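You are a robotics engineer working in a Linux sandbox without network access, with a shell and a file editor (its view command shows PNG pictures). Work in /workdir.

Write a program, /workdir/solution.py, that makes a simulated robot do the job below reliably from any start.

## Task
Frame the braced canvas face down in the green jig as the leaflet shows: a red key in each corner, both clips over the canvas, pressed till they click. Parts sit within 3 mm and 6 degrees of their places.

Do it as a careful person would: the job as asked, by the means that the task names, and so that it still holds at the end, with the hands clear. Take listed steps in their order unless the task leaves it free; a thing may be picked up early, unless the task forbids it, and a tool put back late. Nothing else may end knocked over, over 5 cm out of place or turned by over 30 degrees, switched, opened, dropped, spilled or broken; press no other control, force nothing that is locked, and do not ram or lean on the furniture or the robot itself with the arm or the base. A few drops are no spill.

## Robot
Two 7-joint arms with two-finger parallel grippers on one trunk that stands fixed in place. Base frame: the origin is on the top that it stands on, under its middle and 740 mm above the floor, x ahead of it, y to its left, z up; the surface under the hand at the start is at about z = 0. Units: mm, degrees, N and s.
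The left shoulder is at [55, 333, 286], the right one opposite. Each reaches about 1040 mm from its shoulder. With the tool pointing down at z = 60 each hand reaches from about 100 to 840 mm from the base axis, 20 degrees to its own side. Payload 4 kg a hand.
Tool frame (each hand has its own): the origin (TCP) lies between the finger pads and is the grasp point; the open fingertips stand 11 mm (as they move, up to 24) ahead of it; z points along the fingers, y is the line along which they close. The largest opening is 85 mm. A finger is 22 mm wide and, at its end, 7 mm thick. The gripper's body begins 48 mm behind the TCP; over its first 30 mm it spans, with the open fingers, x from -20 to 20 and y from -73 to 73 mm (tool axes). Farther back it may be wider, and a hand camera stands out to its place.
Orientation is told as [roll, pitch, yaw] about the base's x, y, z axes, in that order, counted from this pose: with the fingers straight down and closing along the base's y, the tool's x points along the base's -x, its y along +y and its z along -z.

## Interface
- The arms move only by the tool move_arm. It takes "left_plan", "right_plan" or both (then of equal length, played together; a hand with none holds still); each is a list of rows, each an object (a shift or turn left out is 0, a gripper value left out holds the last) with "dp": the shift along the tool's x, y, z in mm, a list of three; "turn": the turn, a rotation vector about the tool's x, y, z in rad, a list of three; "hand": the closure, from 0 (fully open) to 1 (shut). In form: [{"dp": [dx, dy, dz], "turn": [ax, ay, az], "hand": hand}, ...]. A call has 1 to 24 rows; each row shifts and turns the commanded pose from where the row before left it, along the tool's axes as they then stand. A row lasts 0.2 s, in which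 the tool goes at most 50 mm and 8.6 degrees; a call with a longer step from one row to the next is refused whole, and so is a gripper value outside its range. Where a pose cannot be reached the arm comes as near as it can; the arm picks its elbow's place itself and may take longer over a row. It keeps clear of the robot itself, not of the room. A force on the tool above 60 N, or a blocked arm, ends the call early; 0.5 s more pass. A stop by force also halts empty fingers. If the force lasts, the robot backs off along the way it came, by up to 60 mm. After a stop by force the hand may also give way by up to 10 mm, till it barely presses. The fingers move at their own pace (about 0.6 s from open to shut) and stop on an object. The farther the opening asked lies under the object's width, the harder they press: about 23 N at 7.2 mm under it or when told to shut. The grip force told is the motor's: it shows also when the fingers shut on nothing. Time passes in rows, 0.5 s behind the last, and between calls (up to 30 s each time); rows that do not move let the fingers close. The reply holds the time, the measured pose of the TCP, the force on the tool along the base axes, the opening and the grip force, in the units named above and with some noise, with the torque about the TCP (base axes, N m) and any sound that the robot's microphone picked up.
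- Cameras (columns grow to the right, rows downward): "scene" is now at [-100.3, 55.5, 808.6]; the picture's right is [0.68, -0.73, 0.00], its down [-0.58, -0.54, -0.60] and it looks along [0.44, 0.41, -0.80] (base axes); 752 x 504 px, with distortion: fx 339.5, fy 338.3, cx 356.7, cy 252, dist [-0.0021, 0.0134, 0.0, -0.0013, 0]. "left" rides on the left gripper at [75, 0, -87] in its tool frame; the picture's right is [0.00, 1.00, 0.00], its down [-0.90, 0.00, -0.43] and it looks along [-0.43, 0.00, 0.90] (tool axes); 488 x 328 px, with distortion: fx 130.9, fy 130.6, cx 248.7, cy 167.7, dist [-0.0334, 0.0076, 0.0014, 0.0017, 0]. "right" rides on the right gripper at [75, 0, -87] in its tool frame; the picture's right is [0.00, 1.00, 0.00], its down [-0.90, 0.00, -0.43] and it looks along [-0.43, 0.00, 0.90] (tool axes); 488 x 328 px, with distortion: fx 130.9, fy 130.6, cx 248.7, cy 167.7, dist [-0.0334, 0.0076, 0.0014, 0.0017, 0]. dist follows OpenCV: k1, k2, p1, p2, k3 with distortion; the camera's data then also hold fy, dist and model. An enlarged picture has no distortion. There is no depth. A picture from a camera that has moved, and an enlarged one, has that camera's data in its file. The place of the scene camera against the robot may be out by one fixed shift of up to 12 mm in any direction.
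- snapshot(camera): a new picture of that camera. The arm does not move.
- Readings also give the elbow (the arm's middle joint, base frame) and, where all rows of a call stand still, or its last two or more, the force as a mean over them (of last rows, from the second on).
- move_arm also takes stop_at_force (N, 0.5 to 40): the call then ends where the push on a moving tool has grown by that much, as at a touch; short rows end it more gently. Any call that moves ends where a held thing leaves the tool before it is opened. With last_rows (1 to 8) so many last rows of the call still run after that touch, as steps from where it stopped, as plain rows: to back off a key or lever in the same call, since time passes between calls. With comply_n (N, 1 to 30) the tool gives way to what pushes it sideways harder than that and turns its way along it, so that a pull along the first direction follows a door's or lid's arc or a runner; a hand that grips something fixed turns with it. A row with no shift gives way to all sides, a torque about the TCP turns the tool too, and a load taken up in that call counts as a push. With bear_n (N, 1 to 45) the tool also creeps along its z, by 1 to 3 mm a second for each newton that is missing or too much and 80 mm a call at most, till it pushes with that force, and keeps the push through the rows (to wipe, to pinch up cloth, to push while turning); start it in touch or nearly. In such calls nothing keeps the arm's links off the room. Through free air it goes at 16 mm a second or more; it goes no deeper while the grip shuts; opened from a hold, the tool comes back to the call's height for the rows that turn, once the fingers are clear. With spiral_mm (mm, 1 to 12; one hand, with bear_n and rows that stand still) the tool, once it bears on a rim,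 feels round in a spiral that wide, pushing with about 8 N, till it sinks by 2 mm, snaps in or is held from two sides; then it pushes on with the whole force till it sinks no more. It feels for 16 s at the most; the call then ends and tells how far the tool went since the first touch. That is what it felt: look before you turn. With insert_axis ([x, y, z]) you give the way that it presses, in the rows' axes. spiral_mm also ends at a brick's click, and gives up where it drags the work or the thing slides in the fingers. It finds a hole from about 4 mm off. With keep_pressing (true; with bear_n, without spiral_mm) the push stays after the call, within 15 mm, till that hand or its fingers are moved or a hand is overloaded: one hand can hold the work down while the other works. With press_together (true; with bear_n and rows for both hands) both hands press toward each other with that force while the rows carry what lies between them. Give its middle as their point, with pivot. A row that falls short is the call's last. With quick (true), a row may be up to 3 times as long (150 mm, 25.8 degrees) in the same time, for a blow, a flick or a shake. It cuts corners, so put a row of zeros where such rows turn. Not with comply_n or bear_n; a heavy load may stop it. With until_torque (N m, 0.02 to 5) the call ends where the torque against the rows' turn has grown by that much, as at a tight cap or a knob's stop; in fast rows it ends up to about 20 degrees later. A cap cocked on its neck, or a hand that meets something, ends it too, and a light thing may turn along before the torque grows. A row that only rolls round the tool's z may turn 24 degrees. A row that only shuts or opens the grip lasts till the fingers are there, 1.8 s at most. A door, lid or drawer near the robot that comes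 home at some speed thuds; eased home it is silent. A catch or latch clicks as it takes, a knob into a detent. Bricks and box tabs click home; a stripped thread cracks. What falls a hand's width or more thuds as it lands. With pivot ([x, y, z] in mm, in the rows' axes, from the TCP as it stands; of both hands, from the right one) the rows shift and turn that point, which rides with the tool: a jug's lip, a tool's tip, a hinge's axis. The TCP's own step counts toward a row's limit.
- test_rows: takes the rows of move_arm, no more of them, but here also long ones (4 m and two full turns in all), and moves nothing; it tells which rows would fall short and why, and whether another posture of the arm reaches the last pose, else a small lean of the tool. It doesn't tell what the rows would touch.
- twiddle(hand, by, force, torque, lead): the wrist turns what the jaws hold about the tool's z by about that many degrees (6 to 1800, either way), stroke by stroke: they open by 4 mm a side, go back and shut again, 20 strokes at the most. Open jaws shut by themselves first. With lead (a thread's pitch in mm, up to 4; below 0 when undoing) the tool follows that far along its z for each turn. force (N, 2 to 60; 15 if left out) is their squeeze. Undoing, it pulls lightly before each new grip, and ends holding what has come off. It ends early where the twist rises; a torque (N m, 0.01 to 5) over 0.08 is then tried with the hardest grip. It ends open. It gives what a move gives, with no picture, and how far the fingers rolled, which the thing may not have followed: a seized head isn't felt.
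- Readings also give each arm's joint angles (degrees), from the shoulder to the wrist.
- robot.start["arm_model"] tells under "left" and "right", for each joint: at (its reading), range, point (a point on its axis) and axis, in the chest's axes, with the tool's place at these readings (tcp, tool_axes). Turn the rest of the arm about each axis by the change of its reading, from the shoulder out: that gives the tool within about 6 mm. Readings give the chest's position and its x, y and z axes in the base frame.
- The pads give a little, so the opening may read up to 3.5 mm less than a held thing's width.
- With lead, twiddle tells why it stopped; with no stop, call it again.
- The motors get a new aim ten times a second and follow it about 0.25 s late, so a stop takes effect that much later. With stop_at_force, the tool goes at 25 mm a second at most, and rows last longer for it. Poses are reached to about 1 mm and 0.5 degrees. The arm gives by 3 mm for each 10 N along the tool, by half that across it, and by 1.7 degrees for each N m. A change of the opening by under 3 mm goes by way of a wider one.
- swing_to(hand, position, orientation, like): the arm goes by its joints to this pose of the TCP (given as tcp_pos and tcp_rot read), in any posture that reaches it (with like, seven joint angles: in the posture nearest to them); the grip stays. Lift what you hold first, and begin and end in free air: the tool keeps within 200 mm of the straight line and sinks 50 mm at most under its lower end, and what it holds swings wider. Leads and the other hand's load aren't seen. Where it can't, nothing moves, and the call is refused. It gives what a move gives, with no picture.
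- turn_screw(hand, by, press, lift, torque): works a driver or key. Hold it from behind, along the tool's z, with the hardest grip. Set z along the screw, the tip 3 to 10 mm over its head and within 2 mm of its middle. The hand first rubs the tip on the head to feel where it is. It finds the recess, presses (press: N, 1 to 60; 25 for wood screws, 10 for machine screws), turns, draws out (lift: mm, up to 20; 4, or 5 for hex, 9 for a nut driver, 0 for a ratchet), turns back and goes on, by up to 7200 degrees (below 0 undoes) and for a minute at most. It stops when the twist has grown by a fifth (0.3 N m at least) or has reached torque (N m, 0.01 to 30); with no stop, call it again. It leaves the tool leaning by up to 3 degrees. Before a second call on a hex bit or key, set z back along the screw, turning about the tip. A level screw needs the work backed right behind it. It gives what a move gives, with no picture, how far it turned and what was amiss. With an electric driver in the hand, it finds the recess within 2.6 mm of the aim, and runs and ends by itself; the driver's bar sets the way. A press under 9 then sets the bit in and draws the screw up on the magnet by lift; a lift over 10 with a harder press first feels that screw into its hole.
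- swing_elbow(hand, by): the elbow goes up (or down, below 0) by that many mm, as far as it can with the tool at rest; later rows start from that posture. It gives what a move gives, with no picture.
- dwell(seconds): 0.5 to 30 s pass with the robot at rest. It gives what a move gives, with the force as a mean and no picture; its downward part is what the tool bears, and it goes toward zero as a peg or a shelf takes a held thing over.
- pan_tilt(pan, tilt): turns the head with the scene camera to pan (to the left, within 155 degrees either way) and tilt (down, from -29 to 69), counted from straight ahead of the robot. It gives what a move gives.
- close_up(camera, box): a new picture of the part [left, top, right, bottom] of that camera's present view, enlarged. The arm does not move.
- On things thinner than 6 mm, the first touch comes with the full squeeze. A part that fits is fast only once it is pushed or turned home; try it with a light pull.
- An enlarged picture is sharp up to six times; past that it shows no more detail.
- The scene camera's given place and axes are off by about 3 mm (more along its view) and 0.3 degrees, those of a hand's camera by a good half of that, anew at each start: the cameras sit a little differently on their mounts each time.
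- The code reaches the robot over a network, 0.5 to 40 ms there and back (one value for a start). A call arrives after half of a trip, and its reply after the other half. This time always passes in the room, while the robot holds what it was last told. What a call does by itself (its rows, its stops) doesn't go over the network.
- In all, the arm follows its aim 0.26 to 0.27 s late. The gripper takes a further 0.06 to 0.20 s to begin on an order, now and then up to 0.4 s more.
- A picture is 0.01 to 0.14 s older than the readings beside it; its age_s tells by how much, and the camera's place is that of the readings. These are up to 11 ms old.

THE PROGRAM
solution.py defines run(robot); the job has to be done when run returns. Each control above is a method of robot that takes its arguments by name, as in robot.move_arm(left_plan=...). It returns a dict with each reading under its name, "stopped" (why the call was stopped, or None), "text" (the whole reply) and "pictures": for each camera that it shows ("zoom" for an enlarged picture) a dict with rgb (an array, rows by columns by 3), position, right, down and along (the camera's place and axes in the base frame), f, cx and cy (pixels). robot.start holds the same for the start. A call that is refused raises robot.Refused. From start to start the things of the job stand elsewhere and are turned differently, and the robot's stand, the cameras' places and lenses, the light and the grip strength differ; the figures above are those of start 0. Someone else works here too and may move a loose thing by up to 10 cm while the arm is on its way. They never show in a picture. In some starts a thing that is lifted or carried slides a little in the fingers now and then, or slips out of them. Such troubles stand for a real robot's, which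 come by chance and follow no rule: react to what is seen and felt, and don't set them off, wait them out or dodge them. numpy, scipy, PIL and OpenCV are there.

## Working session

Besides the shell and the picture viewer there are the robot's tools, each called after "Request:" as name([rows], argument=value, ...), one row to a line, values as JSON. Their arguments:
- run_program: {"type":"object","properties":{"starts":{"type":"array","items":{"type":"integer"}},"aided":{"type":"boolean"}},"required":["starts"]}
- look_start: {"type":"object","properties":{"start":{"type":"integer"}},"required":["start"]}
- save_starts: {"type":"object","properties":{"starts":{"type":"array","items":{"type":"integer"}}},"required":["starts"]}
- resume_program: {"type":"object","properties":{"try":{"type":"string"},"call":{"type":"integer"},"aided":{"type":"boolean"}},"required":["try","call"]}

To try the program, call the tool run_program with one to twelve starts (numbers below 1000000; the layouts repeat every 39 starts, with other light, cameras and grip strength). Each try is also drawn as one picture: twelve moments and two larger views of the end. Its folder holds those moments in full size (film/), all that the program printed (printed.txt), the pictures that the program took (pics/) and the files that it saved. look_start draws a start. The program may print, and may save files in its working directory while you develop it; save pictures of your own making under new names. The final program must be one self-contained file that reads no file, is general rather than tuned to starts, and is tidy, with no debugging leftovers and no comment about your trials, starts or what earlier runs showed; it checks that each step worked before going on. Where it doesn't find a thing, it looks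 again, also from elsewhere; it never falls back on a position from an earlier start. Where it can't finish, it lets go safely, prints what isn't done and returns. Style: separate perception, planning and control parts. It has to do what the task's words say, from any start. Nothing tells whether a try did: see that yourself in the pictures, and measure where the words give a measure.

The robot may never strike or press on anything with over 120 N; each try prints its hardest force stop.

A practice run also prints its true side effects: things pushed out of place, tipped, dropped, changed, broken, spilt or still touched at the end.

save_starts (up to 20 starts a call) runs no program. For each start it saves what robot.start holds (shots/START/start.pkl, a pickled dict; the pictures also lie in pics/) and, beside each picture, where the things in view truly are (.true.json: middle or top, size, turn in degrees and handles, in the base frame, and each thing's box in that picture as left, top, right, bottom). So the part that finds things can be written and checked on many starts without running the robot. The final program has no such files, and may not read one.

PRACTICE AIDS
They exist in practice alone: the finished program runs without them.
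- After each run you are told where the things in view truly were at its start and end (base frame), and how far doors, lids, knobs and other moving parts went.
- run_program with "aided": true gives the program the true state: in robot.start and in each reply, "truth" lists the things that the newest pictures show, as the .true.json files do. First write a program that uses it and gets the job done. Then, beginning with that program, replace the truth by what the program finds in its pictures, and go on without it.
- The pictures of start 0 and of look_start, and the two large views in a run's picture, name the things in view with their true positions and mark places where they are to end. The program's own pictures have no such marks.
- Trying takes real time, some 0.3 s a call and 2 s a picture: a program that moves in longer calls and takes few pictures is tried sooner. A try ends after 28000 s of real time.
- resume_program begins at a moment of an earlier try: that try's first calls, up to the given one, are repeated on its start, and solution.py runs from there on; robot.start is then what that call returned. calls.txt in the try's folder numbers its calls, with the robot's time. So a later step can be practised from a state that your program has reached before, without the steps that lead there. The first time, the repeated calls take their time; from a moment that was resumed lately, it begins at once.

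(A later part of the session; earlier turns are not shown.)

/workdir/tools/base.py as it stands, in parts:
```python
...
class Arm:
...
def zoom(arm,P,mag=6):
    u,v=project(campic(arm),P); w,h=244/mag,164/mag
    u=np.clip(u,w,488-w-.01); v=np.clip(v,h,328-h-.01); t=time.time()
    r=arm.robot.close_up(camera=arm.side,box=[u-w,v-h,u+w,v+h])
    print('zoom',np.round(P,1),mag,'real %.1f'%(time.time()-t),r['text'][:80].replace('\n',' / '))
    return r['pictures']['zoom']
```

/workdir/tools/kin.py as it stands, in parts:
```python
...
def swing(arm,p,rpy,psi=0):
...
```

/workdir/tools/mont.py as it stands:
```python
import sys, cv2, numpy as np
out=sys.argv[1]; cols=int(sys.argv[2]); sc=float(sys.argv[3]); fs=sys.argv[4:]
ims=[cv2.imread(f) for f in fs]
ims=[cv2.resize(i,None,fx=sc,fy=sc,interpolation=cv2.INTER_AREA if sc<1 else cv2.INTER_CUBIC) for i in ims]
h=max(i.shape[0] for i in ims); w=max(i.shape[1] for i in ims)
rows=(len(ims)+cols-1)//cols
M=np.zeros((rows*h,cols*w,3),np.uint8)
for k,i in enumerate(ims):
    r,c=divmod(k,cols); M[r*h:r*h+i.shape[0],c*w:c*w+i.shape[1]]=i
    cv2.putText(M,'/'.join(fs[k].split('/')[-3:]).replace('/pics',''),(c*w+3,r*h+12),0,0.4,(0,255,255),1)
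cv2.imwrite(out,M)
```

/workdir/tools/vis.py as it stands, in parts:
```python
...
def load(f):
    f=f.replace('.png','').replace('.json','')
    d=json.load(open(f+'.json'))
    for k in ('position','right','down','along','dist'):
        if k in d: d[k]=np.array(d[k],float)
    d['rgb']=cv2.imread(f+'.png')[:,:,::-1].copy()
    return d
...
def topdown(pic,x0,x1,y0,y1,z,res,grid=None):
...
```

View /workdir/view/a.png

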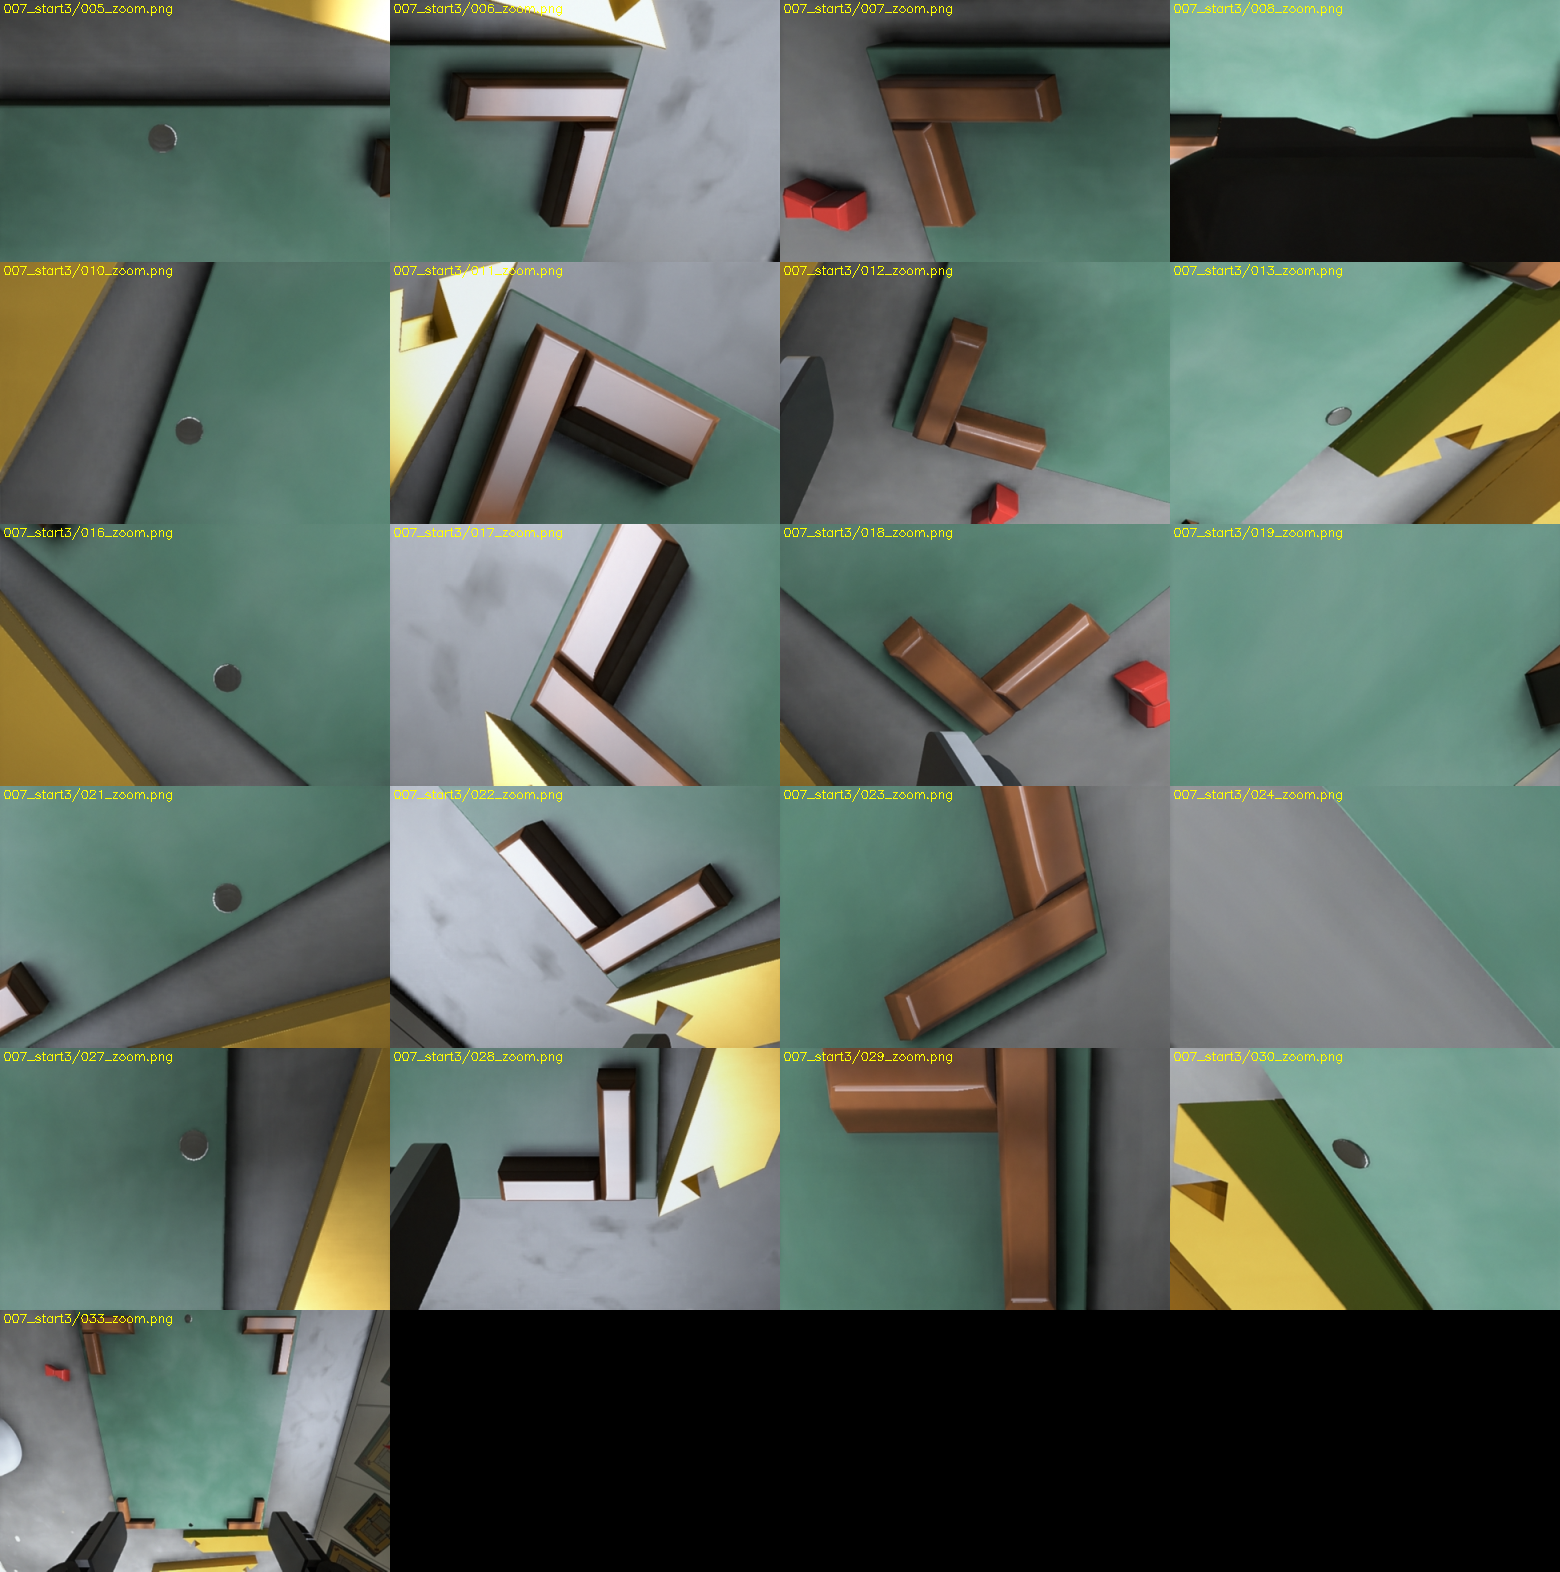

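```bash
cd /workdir
cat > /tmp/m.py <<'EOF'
import sys; sys.path.insert(0,'tools')
from vis import *
np.set_printoptions(suppress=True,precision=2,linewidth=200)
log=pickle.load(open('runs/007_start3/log.pkl','rb'))
def ray(pic,u,v): return pic['along']+pic['right']*(u-pic['cx'])/pic['f']+pic['down']*(v-pic['cy'])/pic['f']
def back(pic,u,v,z): d=ray(pic,u,v); return pic['position']+d*(z-pic['position'][2])/d[2]
for i,(u,v) in {0:(162,138),4:(189,169),8:(227,154),12:(227,112),16:(193,97),7:(168,154),19:(181,105)}.items():
    e=log[i]; pic=e['pic']; u/=.8; v/=.8
    im=pic['rgb'].astype(float); g=im[...,1]-im[...,0]
    Y,X=np.mgrid[:328,:488]; near=np.hypot(X-u,Y-v)<30
    m=near&(g<np.median(g[near&(np.hypot(X-u,Y-v)>24)])/2)
    print(i,X[m].mean(),Y[m].mean(),m.sum(),back(pic,X[m].mean(),Y[m].mean(),12.3),'cam in tool',e['R'].T@(pic['position']-e['p']), pic['position'])
ims=[topdown(log[i]['pic'],350,440,70,160,z,0.2,10) for i in (1,5,9,13,17) for z in (12,24)]
cv2.imwrite('view/a.png',np.vstack([np.hstack(ims[0::2][:4]),np.hstack(ims[1::2][:4])]))
EOF
python3 /tmp/m.py
```

```text
Traceback (most recent call last):
  File "/tmp/m.py", line 11, in <module>
    m=near&(g<np.median(g[near&(np.hypot(X-u,Y-v)>24)])/2)
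                        ~^^^^^^^^^^^^^^^^^^^^^^^^^^^^^
IndexError: boolean index did not match indexed array along axis 0; size of axis is 327 but size of corresponding boolean axis is 328
```

View /workdir/view/a.png

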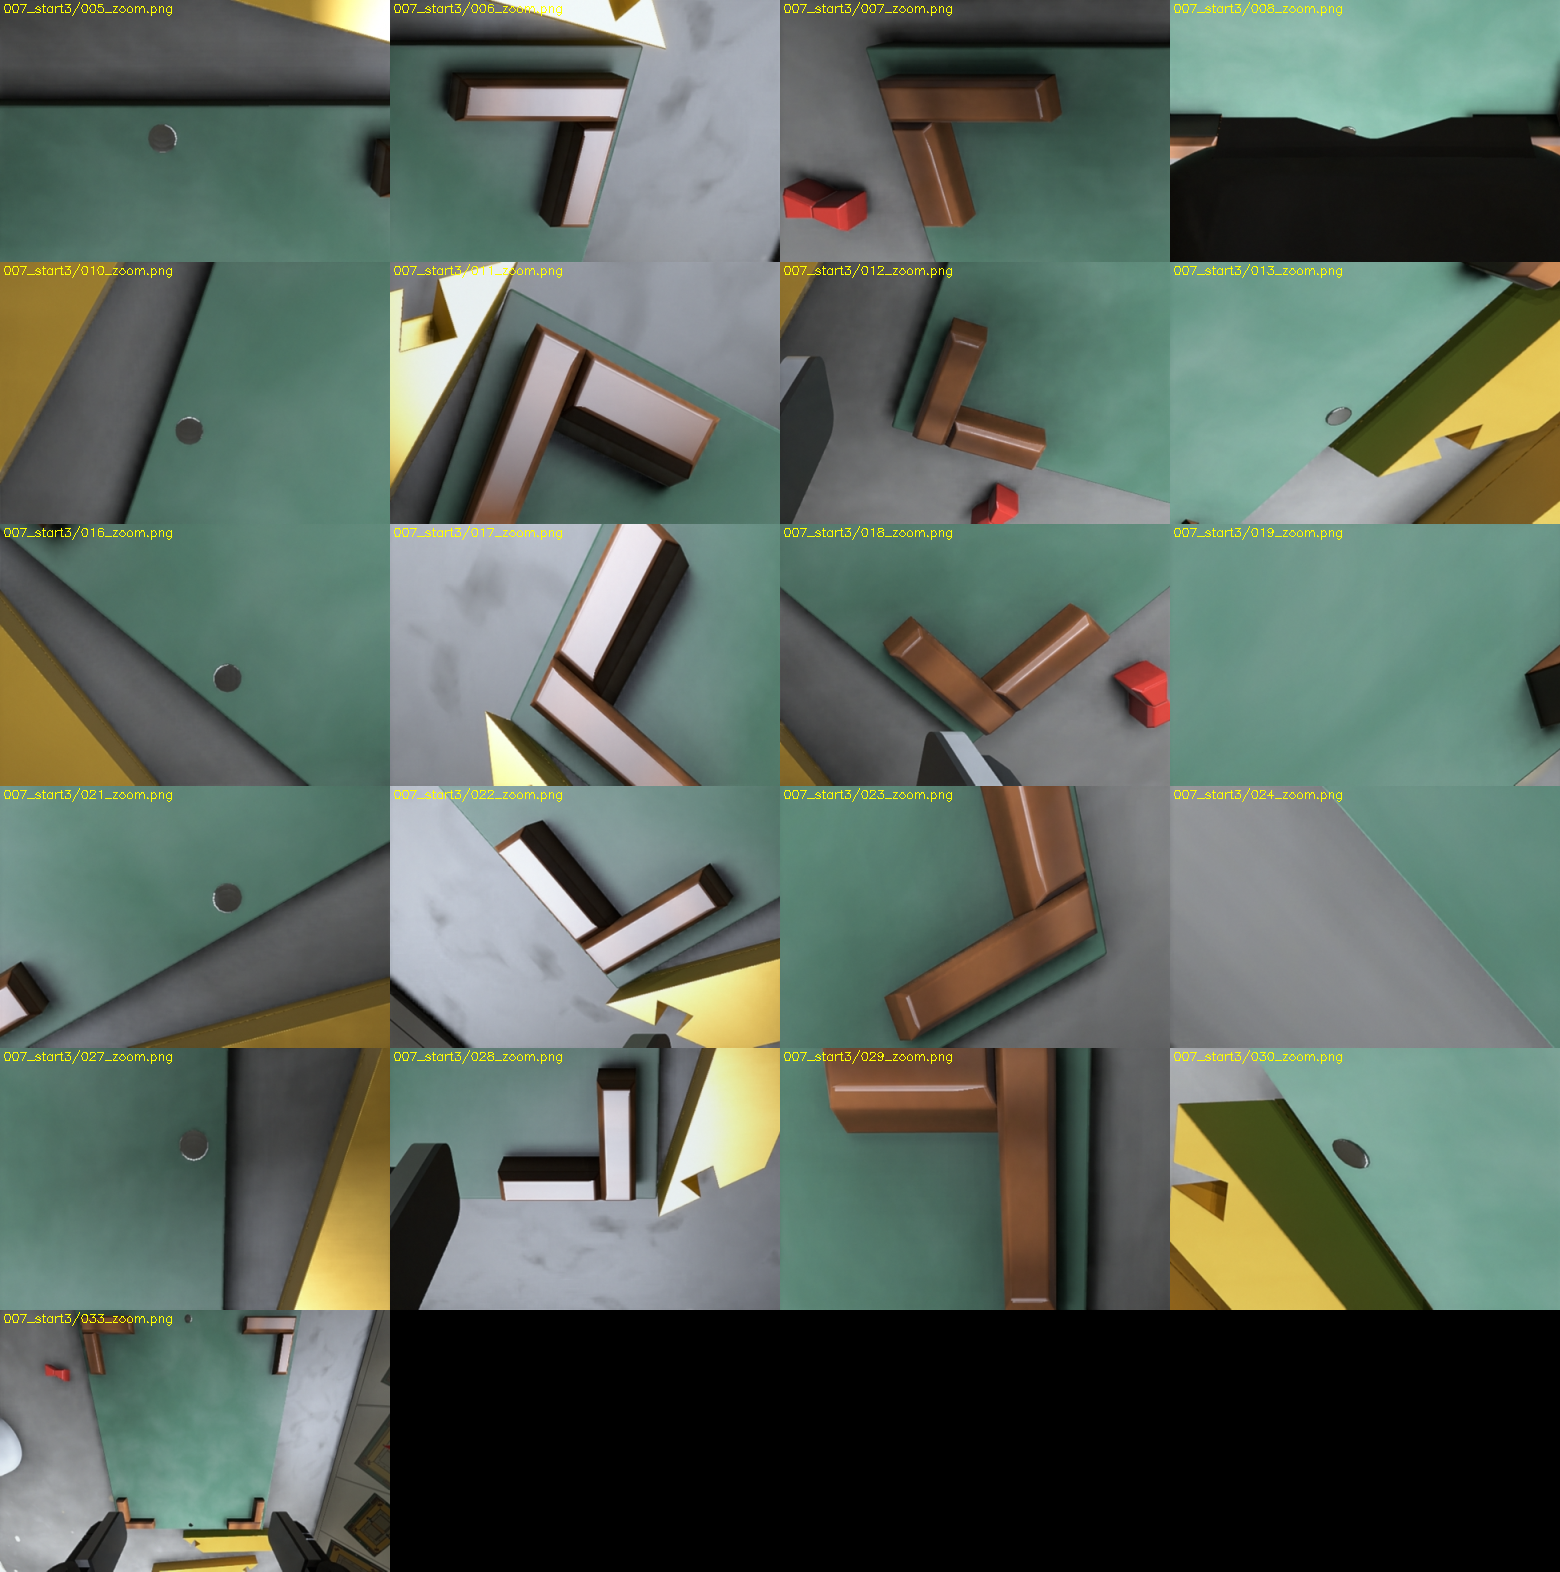

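```bash
cd /workdir; sed -i 's/np.mgrid\[:328,:488\]/np.indices(g.shape)/' /tmp/m.py; python3 /tmp/m.py
```

```text
0 202.6089552238806 172.5313432835821 1005 [295.38 139.64  12.3 ] cam in tool [ 75.    -0.37 -87.06] [304.3 175.  187. ]
4 236.17615467239528 210.37593984962405 931 [295.56 138.54  12.3 ] cam in tool [ 74.74   0.22 -86.86] [337.8 152.1 186.4]
8 283.86160249739856 192.1831425598335 961 [294.67 138.18  12.3 ] cam in tool [ 74.89   0.46 -86.93] [327.8 113.4 186.7]
12 283.74147727272725 139.74242424242425 1056 [293.96 138.64  12.3 ] cam in tool [ 75.64   0.06 -87.07] [287.2 109.1 186.8]
16 241.89039855072463 121.10778985507247 1104 [293.97 139.53  12.3 ] cam in tool [ 75.55  -0.25 -86.77] [269.6 140.2 186.7]
7 216.49757281553397 199.59708737864077 824 [ 294.91 -145.2    12.3 ] cam in tool [ 74.74   0.22 -86.86] [337.8 152.1 186.4]
19 225.47229791099002 131.79109900090828 1101 [ 294.57 -140.28   12.3 ] cam in tool [ 75.55  -0.35 -86.77] [269.6 140.1 186.7]
```

View /workdir/view/a.png

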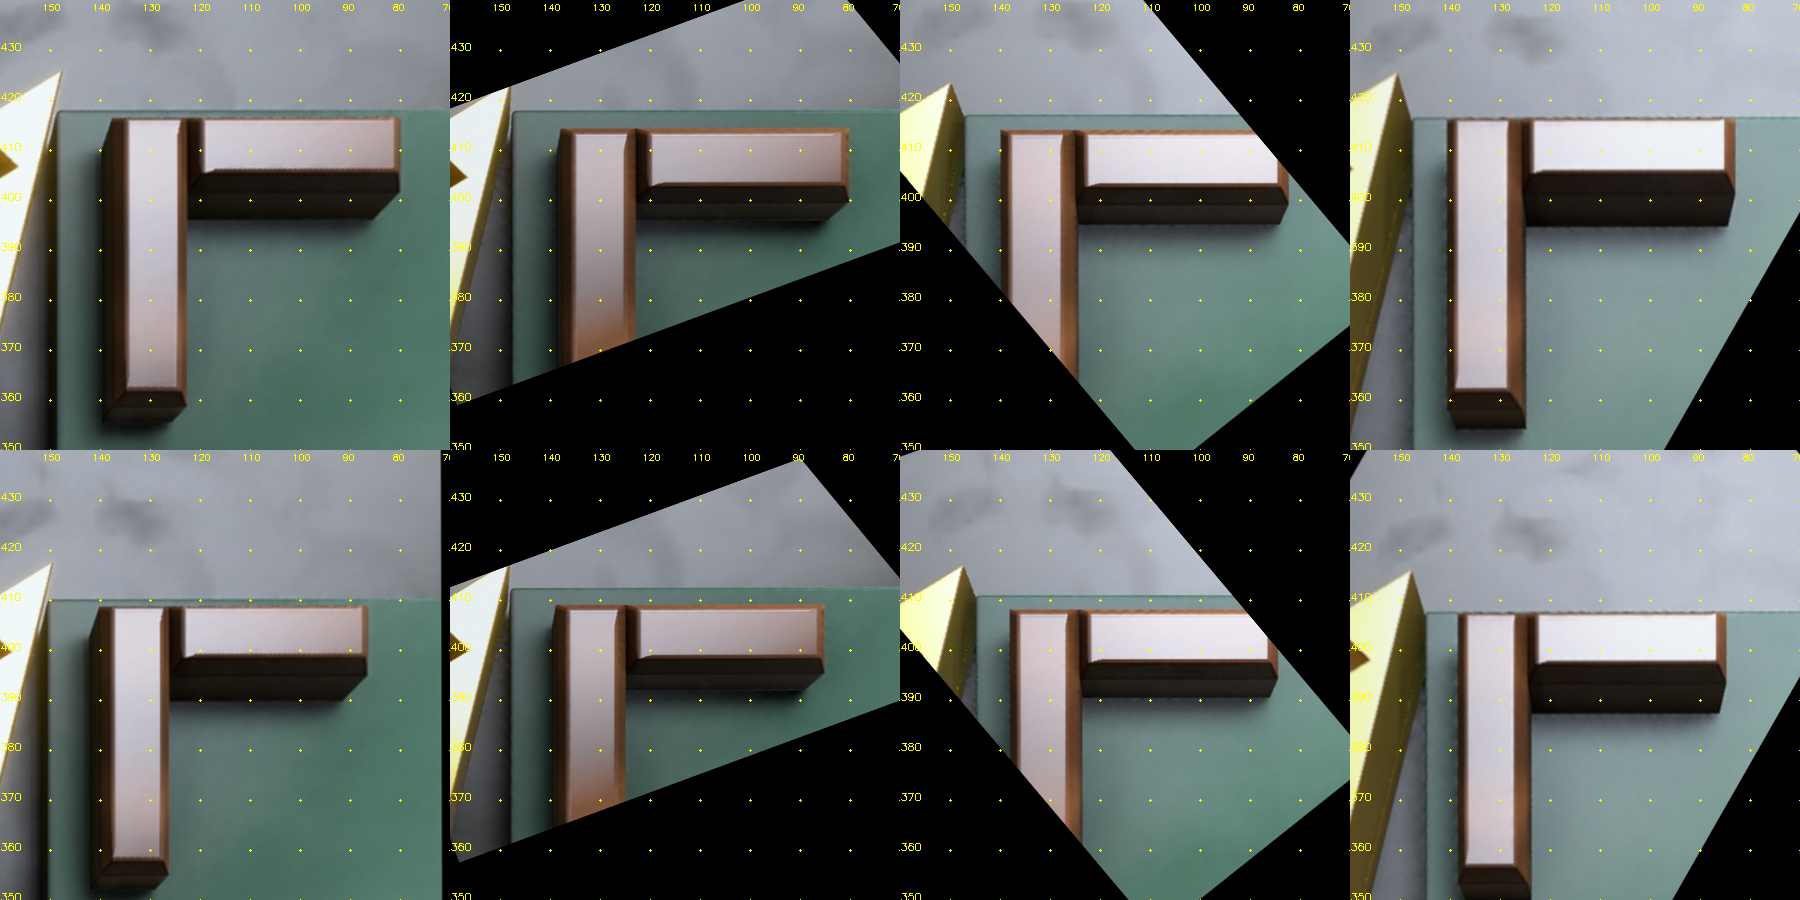

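```bash
cd /workdir; cat > /tmp/m2.py <<'EOF'
import sys; sys.path.insert(0,'tools')
from vis import *
from scipy.spatial.transform import Rotation as Rot
np.set_printoptions(suppress=True,precision=2,linewidth=200)
log=pickle.load(open('runs/007_start3/log.pkl','rb'))
a=np.arctan2(.431,.9024); M=np.array([[0,1,0],[-np.cos(a),0,-np.sin(a)],[-np.sin(a),0,np.cos(a)]]).T
for e in log[:12]+log[20:]:
    pic=e['pic']; Rc=np.c_[pic['right'],pic['down'],pic['along']]
    print(pic['position']-e['p']-e['R']@[75,0,-87], np.degrees(Rot.from_matrix((e['R']@M).T@Rc).as_rotvec()), pic['age_s'])
EOF
python3 /tmp/m2.py; ls runs/007_start3/pics/*zoom.png | tail -7 | xargs python3 tools/mont.py view/b.png 4 0.8
```

```text
[-0.37 -0.    0.06] [ 0.17  0.07 -0.06] 0.044
[-0.37 -0.    0.06] [ 0.17  0.07 -0.06] 0.031
[-0.27 -0.    0.06] [ 0.17  0.07 -0.06] 0.017
[-0.27 -0.    0.06] [ 0.17  0.07 -0.06] 0.037
[-0.17 -0.3  -0.14] [ 0.1  -0.06 -0.05] 0.042
[-0.17 -0.3  -0.14] [ 0.1  -0.06 -0.05] 0.018
[-0.17 -0.3  -0.14] [ 0.1  -0.06 -0.05] 0.038
[-0.17 -0.3  -0.14] [ 0.1  -0.06 -0.05] 0.025
[-0.42 -0.21 -0.07] [ 0.05 -0.09 -0.07] 0.031
[-0.42 -0.21 -0.07] [ 0.05 -0.09 -0.07] 0.017
[-0.42 -0.21 -0.07] [ 0.05 -0.09 -0.07] 0.037
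[-0.42 -0.21 -0.07] [ 0.05 -0.09 -0.07] 0.034
[-0.42 -0.05 -0.17] [ 0.09  0.06 -0.05] 0.022
[-0.35 -0.15 -0.23] [ 0.18  0.07 -0.08] 0.029
[-0.25 -0.15 -0.23] [ 0.18  0.06 -0.07] 0.018
[-0.25 -0.15 -0.23] [ 0.18  0.06 -0.07] 0.016
[-0.25 -0.15 -0.23] [ 0.18  0.06 -0.07] 0.038
[-0.25 -0.15 -0.23] [ 0.18  0.06 -0.07] 0.017
[-0.25 -0.15 -0.23] [ 0.18  0.06 -0.07] 0.039
[-0.25 -0.05 -0.03] [ 0.1   0.04 -0.08] 0.029
```

View /workdir/view/b.png

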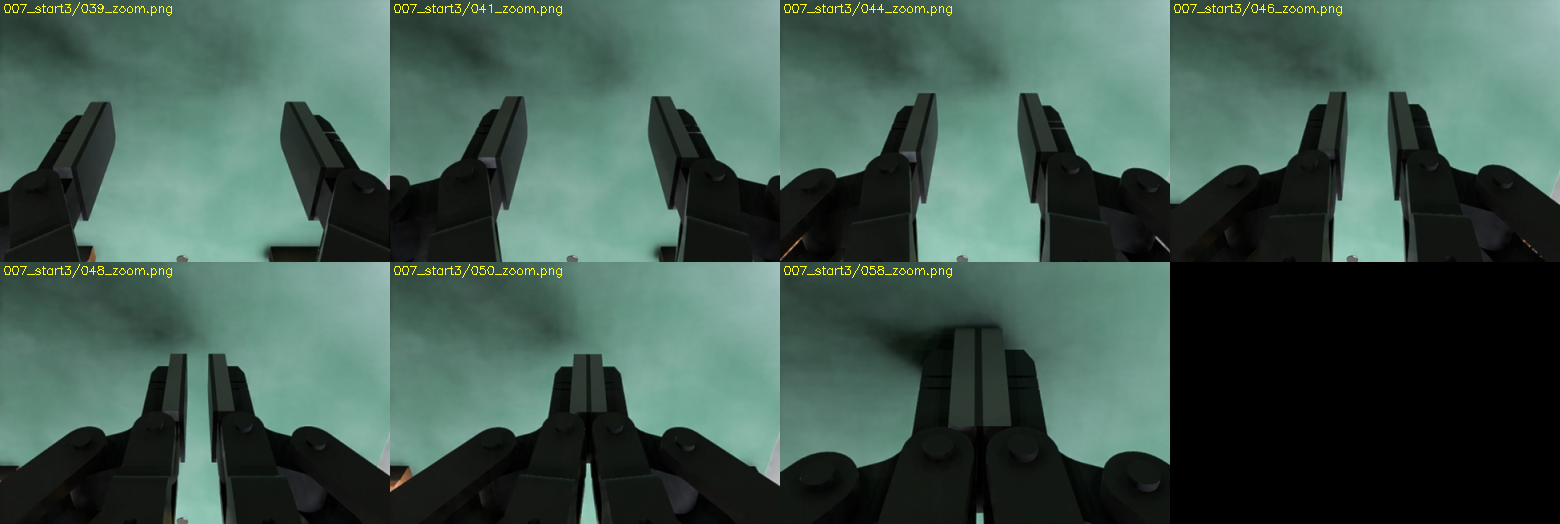

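```bash
cd /workdir
cat tools/base.py tools/kin.py > solution.py; cat >> solution.py <<'EOF'
import pickle
def run(robot):
    L=Arm(robot,'left'); Rr=Arm(robot,'right'); log=[]
    def z(arm,P,mag=6,tag=''):
        p=zoom(arm,P,mag); log.append(dict(side=arm.side,p=arm.p,R=arm.R,pic=p,P=P,tag=tag))
    def snap(arm,tag):
        p=robot.snapshot(camera=arm.side)['pictures'][arm.side]; log.append(dict(side=arm.side,p=arm.p,R=arm.R,pic=p,P=None,tag=tag))
    def sw(arm,p,rpy,psi):
        ok=swing(arm,p,rpy,psi)
        if ok: arm.last=robot.dwell(seconds=0.5)
        return ok
    sw(L,[420,300,300],[0,0,-60],-15)
    for p,yaw in (([400,-230,110],0),([360,-200,90],60),([300,-330,120],-70)):
        if sw(Rr,p,[0,0,yaw],0):
            for P in ([380,-176,22],[300,-176,22],[460,-176,22]): z(Rr,P,4,'short')
            z(Rr,[326,-420,15],2.2,'canvas'); z(Rr,[326,-420,15],5,'canvas'); z(Rr,[400,-360,15],5,'canvas')
            z(Rr,[395,-125,15],4,'jig'); z(Rr,[195,-125,15],4,'jig')
    if sw(Rr,[380,-420,110],[0,0,-110],0):
        z(Rr,[326,-420,15],1.6,'canvas'); z(Rr,[326,-420,15],5,'canvas'); z(Rr,[400,-360,15],5,'canvas'); z(Rr,[250,-480,15],5,'canvas')
        z(Rr,[0,0,150],1.5,'post')
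    sw(Rr,[330,-330,300],[0,0,-110],0)
    if sw(Rr,[330,-200,250],[0,50,-200],0): snap(Rr,'post'); z(Rr,[0,0,150],2.5,'post'); z(Rr,[60,330,250],2.5,'post')
    sw(Rr,[400,-330,330],[0,0,-110],0)
    for p,rpy in (([400,330,70],[0,0,-30]),([360,380,60],[0,0,-100]),([350,370,60],[0,0,-170]),([370,330,70],[0,0,110]),([400,400,50],[0,-35,-90]),([370,420,50],[0,-35,-140])):
        if sw(L,p,rpy,-25):
            z(L,[297,408,8],6,'key'); z(L,[377,434,8],6,'clip'); z(L,[300,283,24],6,'long'); z(L,[405,283,22],5,'long'); z(L,[195,283,22],5,'long')
    pickle.dump(log,open('log.pkl','wb'))
EOF
```

```text
(no output)
```

Request:
run_program(starts=[3])

```text
start 3: the program ran to its end; ended at 114 s after 90 calls; force stops 0; side effects: none; picture: runs/008_start3/film.png
truly, at the start (base frame, mm): long frame moulding middle [302.0, 198.0, 15.0], turned -14.0 degrees; butterfly key middle [266.0, 489.0, 8.0], turned 46.0 degrees; short frame moulding middle [380.0, -176.0, 11.0], turned -178.0 degrees; long frame moulding middle [300.0, 283.0, 15.0], turned 0.0 degrees; butterfly key middle [135.0, 87.0, 8.0], turned 164.0 degrees; short frame moulding middle [321.0, -249.0, 11.0], turned -174.0 degrees; butterfly key middle [297.0, 408.0, 8.0], turned 65.0 degrees; braced canvas middle [326.0, -420.0, 8.0], turned 9.0 degrees; canvas clip middle [135.0, 341.0, 8.0], turned -154.0 degrees; canvas clip middle [377.0, 434.0, 8.0], turned 20.0 degrees; picture frame leaflet middle [605.0, -46.0, 133.0], turned -88.0 degrees
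truly, at the end (base frame, mm): long frame moulding middle [302.0, 198.0, 15.0], turned -14.0 degrees; butterfly key middle [266.0, 489.0, 8.0], turned 46.0 degrees; short frame moulding middle [380.0, -176.0, 11.0], turned -178.0 degrees; long frame moulding middle [300.0, 283.0, 15.0], turned 0.0 degrees; butterfly key middle [135.0, 87.0, 8.0], turned 164.0 degrees; short frame moulding middle [321.0, -249.0, 11.0], turned -174.0 degrees; butterfly key middle [297.0, 408.0, 8.0], turned 65.0 degrees; braced canvas middle [326.0, -420.0, 8.0], turned 9.0 degrees; canvas clip middle [135.0, 341.0, 8.0], turned -154.0 degrees; canvas clip middle [377.0, 434.0, 8.0], turned 20.0 degrees; picture frame leaflet middle [605.0, -46.0, 133.0], turned -88.0 degrees; square pot rim middle [230.0, -563.0, 9.0], turned -90.0 degrees; grooved post middle [264.0, -669.0, 79.0], turned 180.0 degrees
 [300 283  24] 6 real 0.6 5.74 times; it has an f, cx and cy of its own
zoom [405 283  22] 5 real 0.5 4.83 times; it has an f, cx and cy of its own
zoom [195 283  22] 5 real 0.5 4.71 times; it has an f, cx and cy of its own
swing [350 370  60] [   0    0 -170] -> [350.4, 370.1, 59.6] [-0.1, -0.1, -170.0] dq [-1.3 -0.3 -2.  -0.2  2.  -0.7 -2.3] q [17.1, 28.4, 33.1, 134.6, -36.6, 25.6, 36.6] t 97.0 real 2.3 None
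zoom [297 408   8] 6 real 0.7 5.87 times; it has an f, cx and cy of its own
zoom [377 434   8] 6 real 0.6 5.83 times; it has an f, cx and cy of its own
zoom [300 283  24] 6 real 0.6 5.79 times; it has an f, cx and cy of its own
zoom [405 283  22] 5 real 0.5 4.80 times; it has an f, cx and cy of its own
zoom [195 283  22] 5 real 0.4 4.76 times; it has an f, cx and cy of its own
swing [370 330  70] [  0   0 110] -> [370.4, 330.0, 69.6] [-0.1, -0.2, 109.8] dq [ 1.   0.3  1.1  0.  -0.7  0.2  0.8] q [27.5, 28.5, 36.6, 131.3, -34.6, 29.7, 106.7] t 102.4 real 2.4 None
zoom [297 408   8] 6 real 0.7 5.85 times; it has an f, cx and cy of its own
zoom [377 434   8] 6 real 0.6 5.82 times; it has an f, cx and cy of its own
zoom [300 283  24] 6 real 0.6 5.84 times; it has an f, cx and cy of its own
zoom [405 283  22] 5 real 0.6 4.86 times; it has an f, cx and cy of its own
zoom [195 283  22] 5 real 0.6 4.78 times; it has an f, cx and cy of its own
swing [400 400  50] [  0 -35 -90] -> [400.3, 399.8, 50.1] [0.2, -35.0, -90.4] dq [-0.8 -0.4 -1.4 -0.1  0.7 -0.8 -0.4] q [-13.8, 47.5, 33.0, 112.7, -53.3, 68.4, -6.5] t 110.0 real 3.5 None
zoom [297 408   8] 6 real 0.7 5.62 times; it has an f, cx and cy of its own
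zoom [377 434   8] 6 real 0.6 5.86 times; it has an f, cx and cy of its own
zoom [300 283  24] 6 real 0.6 5.81 times; it has an f, cx and cy of its own
zoom [405 283  22] 5 real 0.6 4.92 times; it has an f, cx and cy of its own
zoom [195 283  22] 5 real 0.5 4.69 times; it has an f, cx and cy of its own
swing [370 420  50] [   0  -35 -140] -> [369.8, 419.8, 50.6] [0.1, -35.0, -140.3] dq [ 0.7  0.1  1.1  0.1 -0.6  0.3  0.9] q [-10.0, 50.1, 23.4, 98.3, -23.8, 72.6, 6.5] t 113.3 real 1.2 None
zoom [297 408   8] 6 real 0.9 5.92 times; it has an f, cx and cy of its own
zoom [377 434   8] 6 real 0.6 5.92 times; it has an f, cx and cy of its own
zoom [300 283  24] 6 real 0.6 5.89 times; it has an f, cx and cy of its own
zoom [405 283  22] 5 real 0.6 4.82 times; it has an f, cx and cy of its own
zoom [195 283  22] 5 real 0.8 4.89 times; it has an f, cx and cy of its own
```

```bash
cd /workdir; grep -v '^zoom' runs/008_start3/printed.txt | cut -c1-220; cat > tools/logmont.py <<'EOF'
import sys,pickle,cv2,numpy as np
log=pickle.load(open(sys.argv[1],'rb')); tags=sys.argv[2].split(','); cols=int(sys.argv[3]); sc=float(sys.argv[4])
ims=[]
for i,e in enumerate(log):
    if e.get('tag') in tags or str(i) in tags:
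        im=np.zeros((328,488,3),np.uint8); r=e['pic']['rgb'][:328,:488,::-1]; im[:r.shape[0],:r.shape[1]]=r
        im=cv2.resize(im,None,fx=sc,fy=sc,interpolation=cv2.INTER_AREA if sc<1 else cv2.INTER_CUBIC); cv2.putText(im,str(i),(3,14),0,0.5,(255,0,255),1); ims.append(im)
while len(ims)%cols: ims.append(ims[0]*0)
cv2.imwrite('view/a.png',np.vstack([np.hstack(ims[i:i+cols]) for i in range(0,len(ims),cols)]))
EOF
python3 tools/logmont.py runs/008_start3/log.pkl key,clip,post,canvas 6 0.62
```

```text
swing [420 300 300] [  0   0 -60] -> [420.1, 299.5, 299.5] [-0.1, 0.1, -60.0] dq [-2.  -0.  -2.3 -0.2  0.3  0.1 -0.5] q [30.7, 8.6, 30.6, 99.5, -4.6, 73.2, -119.1] t 14.2 real 7.7 None
swing [ 400 -230  110] [0 0 0] -> [400.6, -230.3, 109.8] [0.0, 0.0, 0.2] dq [-1.2  0.3 -1.4 -0.1  1.   0.2 -0.7] q [1.1, 25.2, -19.7, 119.4, 13.5, 37.6, 150.3] t 17.8 real 1.6 None
swing [ 360 -200   90] [ 0  0 60] -> [360.2, -199.8, 89.7] [-0.3, 0.0, 59.9] dq [ 3.1 -0.6  3.8  0.2 -2.7 -0.6  2.5] q [12.3, 24.6, -14.4, 125.8, 12.2, 30.6, -156.1] t 35.1 real 8.6 None
swing [ 300 -330  120] [  0   0 -70] -> [299.9, -329.9, 119.7] [0.2, -0.1, -70.2] dq [-3.9  0.  -4.6  0.1  1.8 -0.3 -2.4] q [-4.1, 10.8, -4.5, 138.4, 1.8, 30.6, 107.9] t 50.3 real 7.6 None
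swing [ 380 -420  110] [   0    0 -110] -> [380.4, -419.8, 109.6] [0.1, 0.1, -110.2] dq [-0.8  0.  -0.9  0.   0.4 -0.2 -0.5] q [-16.7, 21.4, -0.9, 123.9, 0.4, 34.6, 85.4] t 53.4 real 1.5 None
swing [ 330 -330  300] [   0    0 -110] -> [329.9, -329.8, 300.2] [0.2, 0.0, -110.1] dq [-6.7 -0.  -6.3 -0.1 -0.3 -0.1  0.5] q [-6.8, -4.0, -6.1, 111.7, -0.3, 72.1, 70.7] t 57.2 real 1.8 None
swing [ 330 -200  250] [   0   50 -200] -> [330.2, -200.3, 250.2] [0.0, 49.7, 159.9] dq [ 2.1 -1.1  3.2 -0.1 -0.5 -1.4  1.2] q [29.6, 8.9, -51.6, 138.5, 61.8, 68.8, -143.3] t 69.7 real 6.2 None
swing [ 400 -330  330] [   0    0 -110] -> [400.0, -329.6, 330.0] [-0.1, -0.3, -110.2] dq [ 1.5 -0.2  1.5 -0.1 -0.   0.2 -0.2] q [-44.6, 8.7, -51.4, 96.3, 7.2, 78.5, 61.9] t 81.8 real 6.3 None
swing [400 330  70] [  0   0 -30] -> [399.7, 330.4, 69.5] [-0.1, 0.3, -30.1] dq [ 0.2  0.2  0.2 -0.2  0.   0.4 -0. ] q [24.7, 30.5, 33.6, 125.6, -31.4, 32.5, -117.5] t 85.6 real 1.8 None
swing [360 380  60] [   0    0 -100] -> [360.4, 379.7, 59.9] [-0.1, -0.3, -100.0] dq [-0.3  0.1 -0.1 -0.2  0.1  0.4 -0. ] q [15.9, 29.5, 34.3, 132.5, -37.1, 27.7, -31.3] t 91.8 real 2.9 None
swing [350 370  60] [   0    0 -170] -> [350.4, 370.1, 59.6] [-0.1, -0.1, -170.0] dq [-1.3 -0.3 -2.  -0.2  2.  -0.7 -2.3] q [17.1, 28.4, 33.1, 134.6, -36.6, 25.6, 36.6] t 97.0 real 2.3 None
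swing [370 330  70] [  0   0 110] -> [370.4, 330.0, 69.6] [-0.1, -0.2, 109.8] dq [ 1.   0.3  1.1  0.  -0.7  0.2  0.8] q [27.5, 28.5, 36.6, 131.3, -34.6, 29.7, 106.7] t 102.4 real 2.4 None
swing [400 400  50] [  0 -35 -90] -> [400.3, 399.8, 50.1] [0.2, -35.0, -90.4] dq [-0.8 -0.4 -1.4 -0.1  0.7 -0.8 -0.4] q [-13.8, 47.5, 33.0, 112.7, -53.3, 68.4, -6.5] t 110.0 real 3.5 None
swing [370 420  50] [   0  -35 -140] -> [369.8, 419.8, 50.6] [0.1, -35.0, -140.3] dq [ 0.7  0.1  1.1  0.1 -0.6  0.3  0.9] q [-10.0, 50.1, 23.4, 98.3, -23.8, 72.6, 6.5] t 113.3 real 1.2 None
```

View /workdir/view/a.png

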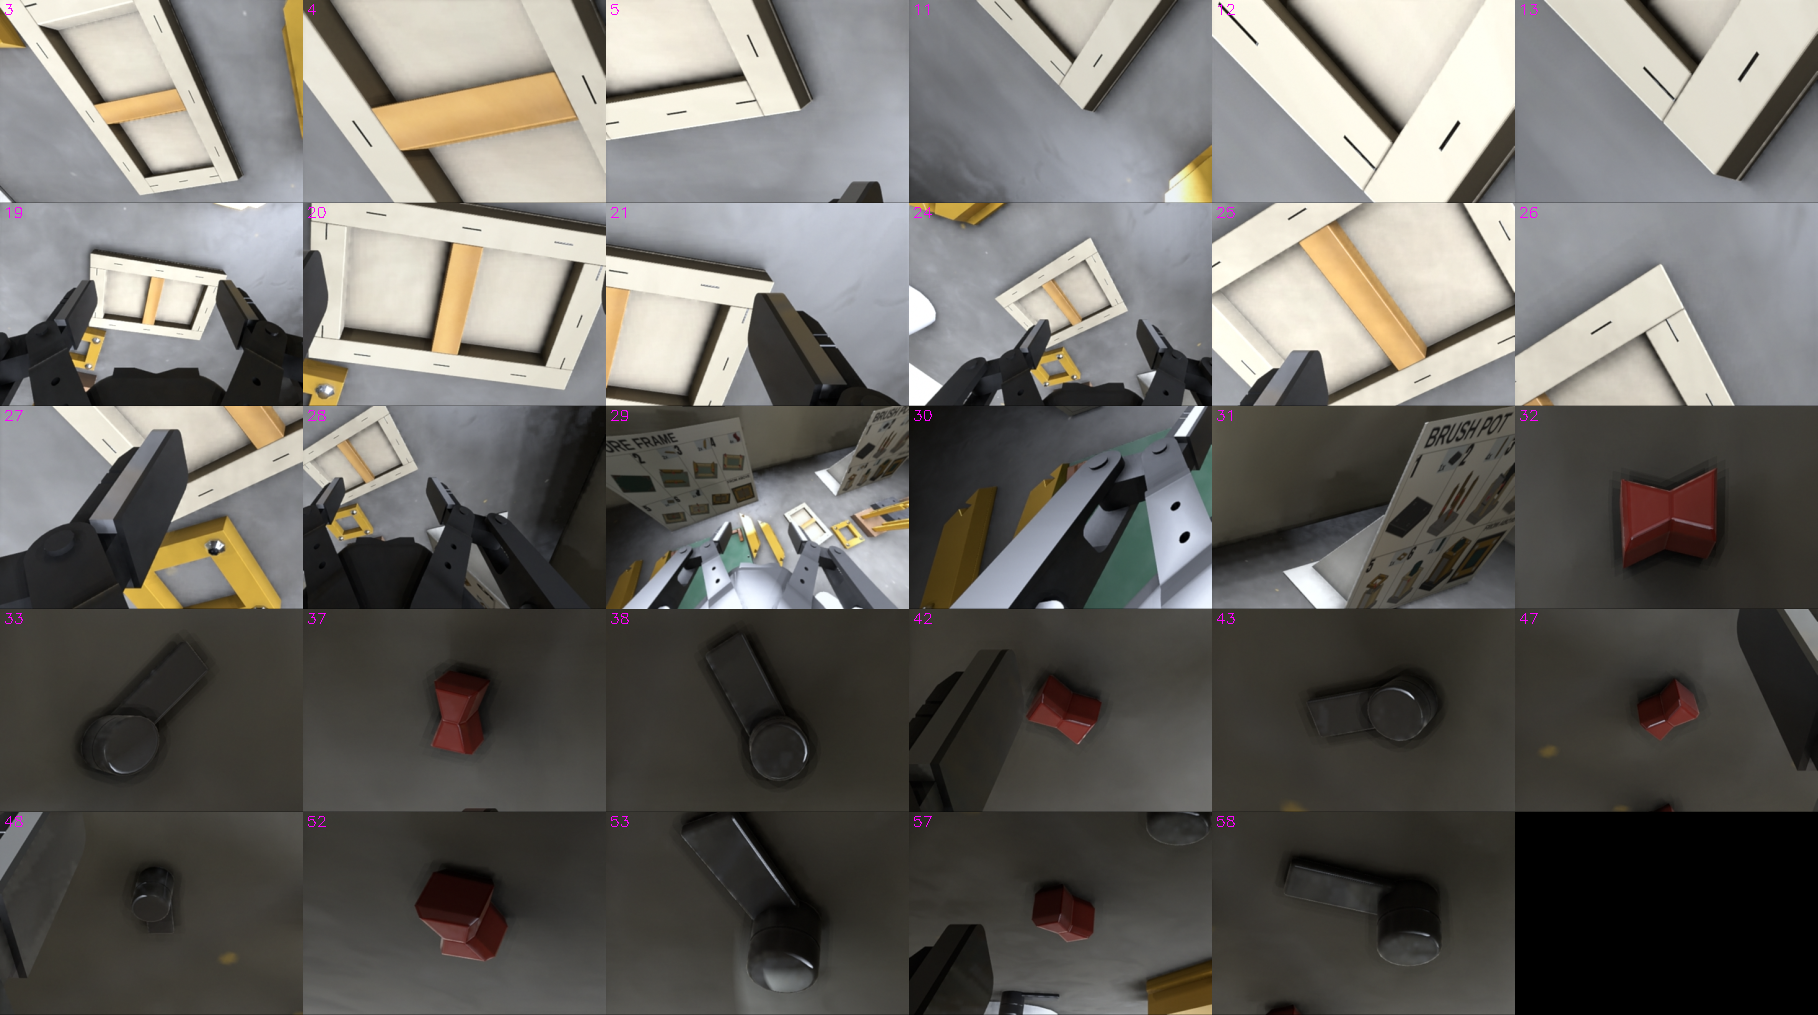

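```bash
cd /workdir; python3 - <<'EOF'
import pickle,cv2,numpy as np
log=pickle.load(open('runs/008_start3/log.pkl','rb'))
ims=[]
for i,(u,v) in {32:(250,170),52:(250,165),37:(250,170),33:(240,150),38:(240,170),43:(260,170),58:(250,160),53:(240,170)}.items():
    r=log[i]['pic']['rgb'][:,:,::-1]; h=130 if i not in (32,52,37) else 100
    im=cv2.getRectSubPix(np.ascontiguousarray(r),(2*h,2*h),(u,v)).astype(float)
    im=np.clip(im*(2.6 if h==130 else 1.8),0,255).astype(np.uint8)
    ims.append(cv2.resize(im,(450,450),interpolation=cv2.INTER_CUBIC))
cv2.imwrite('view/a.png',np.vstack([np.hstack(ims[:4]),np.hstack(ims[4:])]))
EOF
```

```text
(no output)
```

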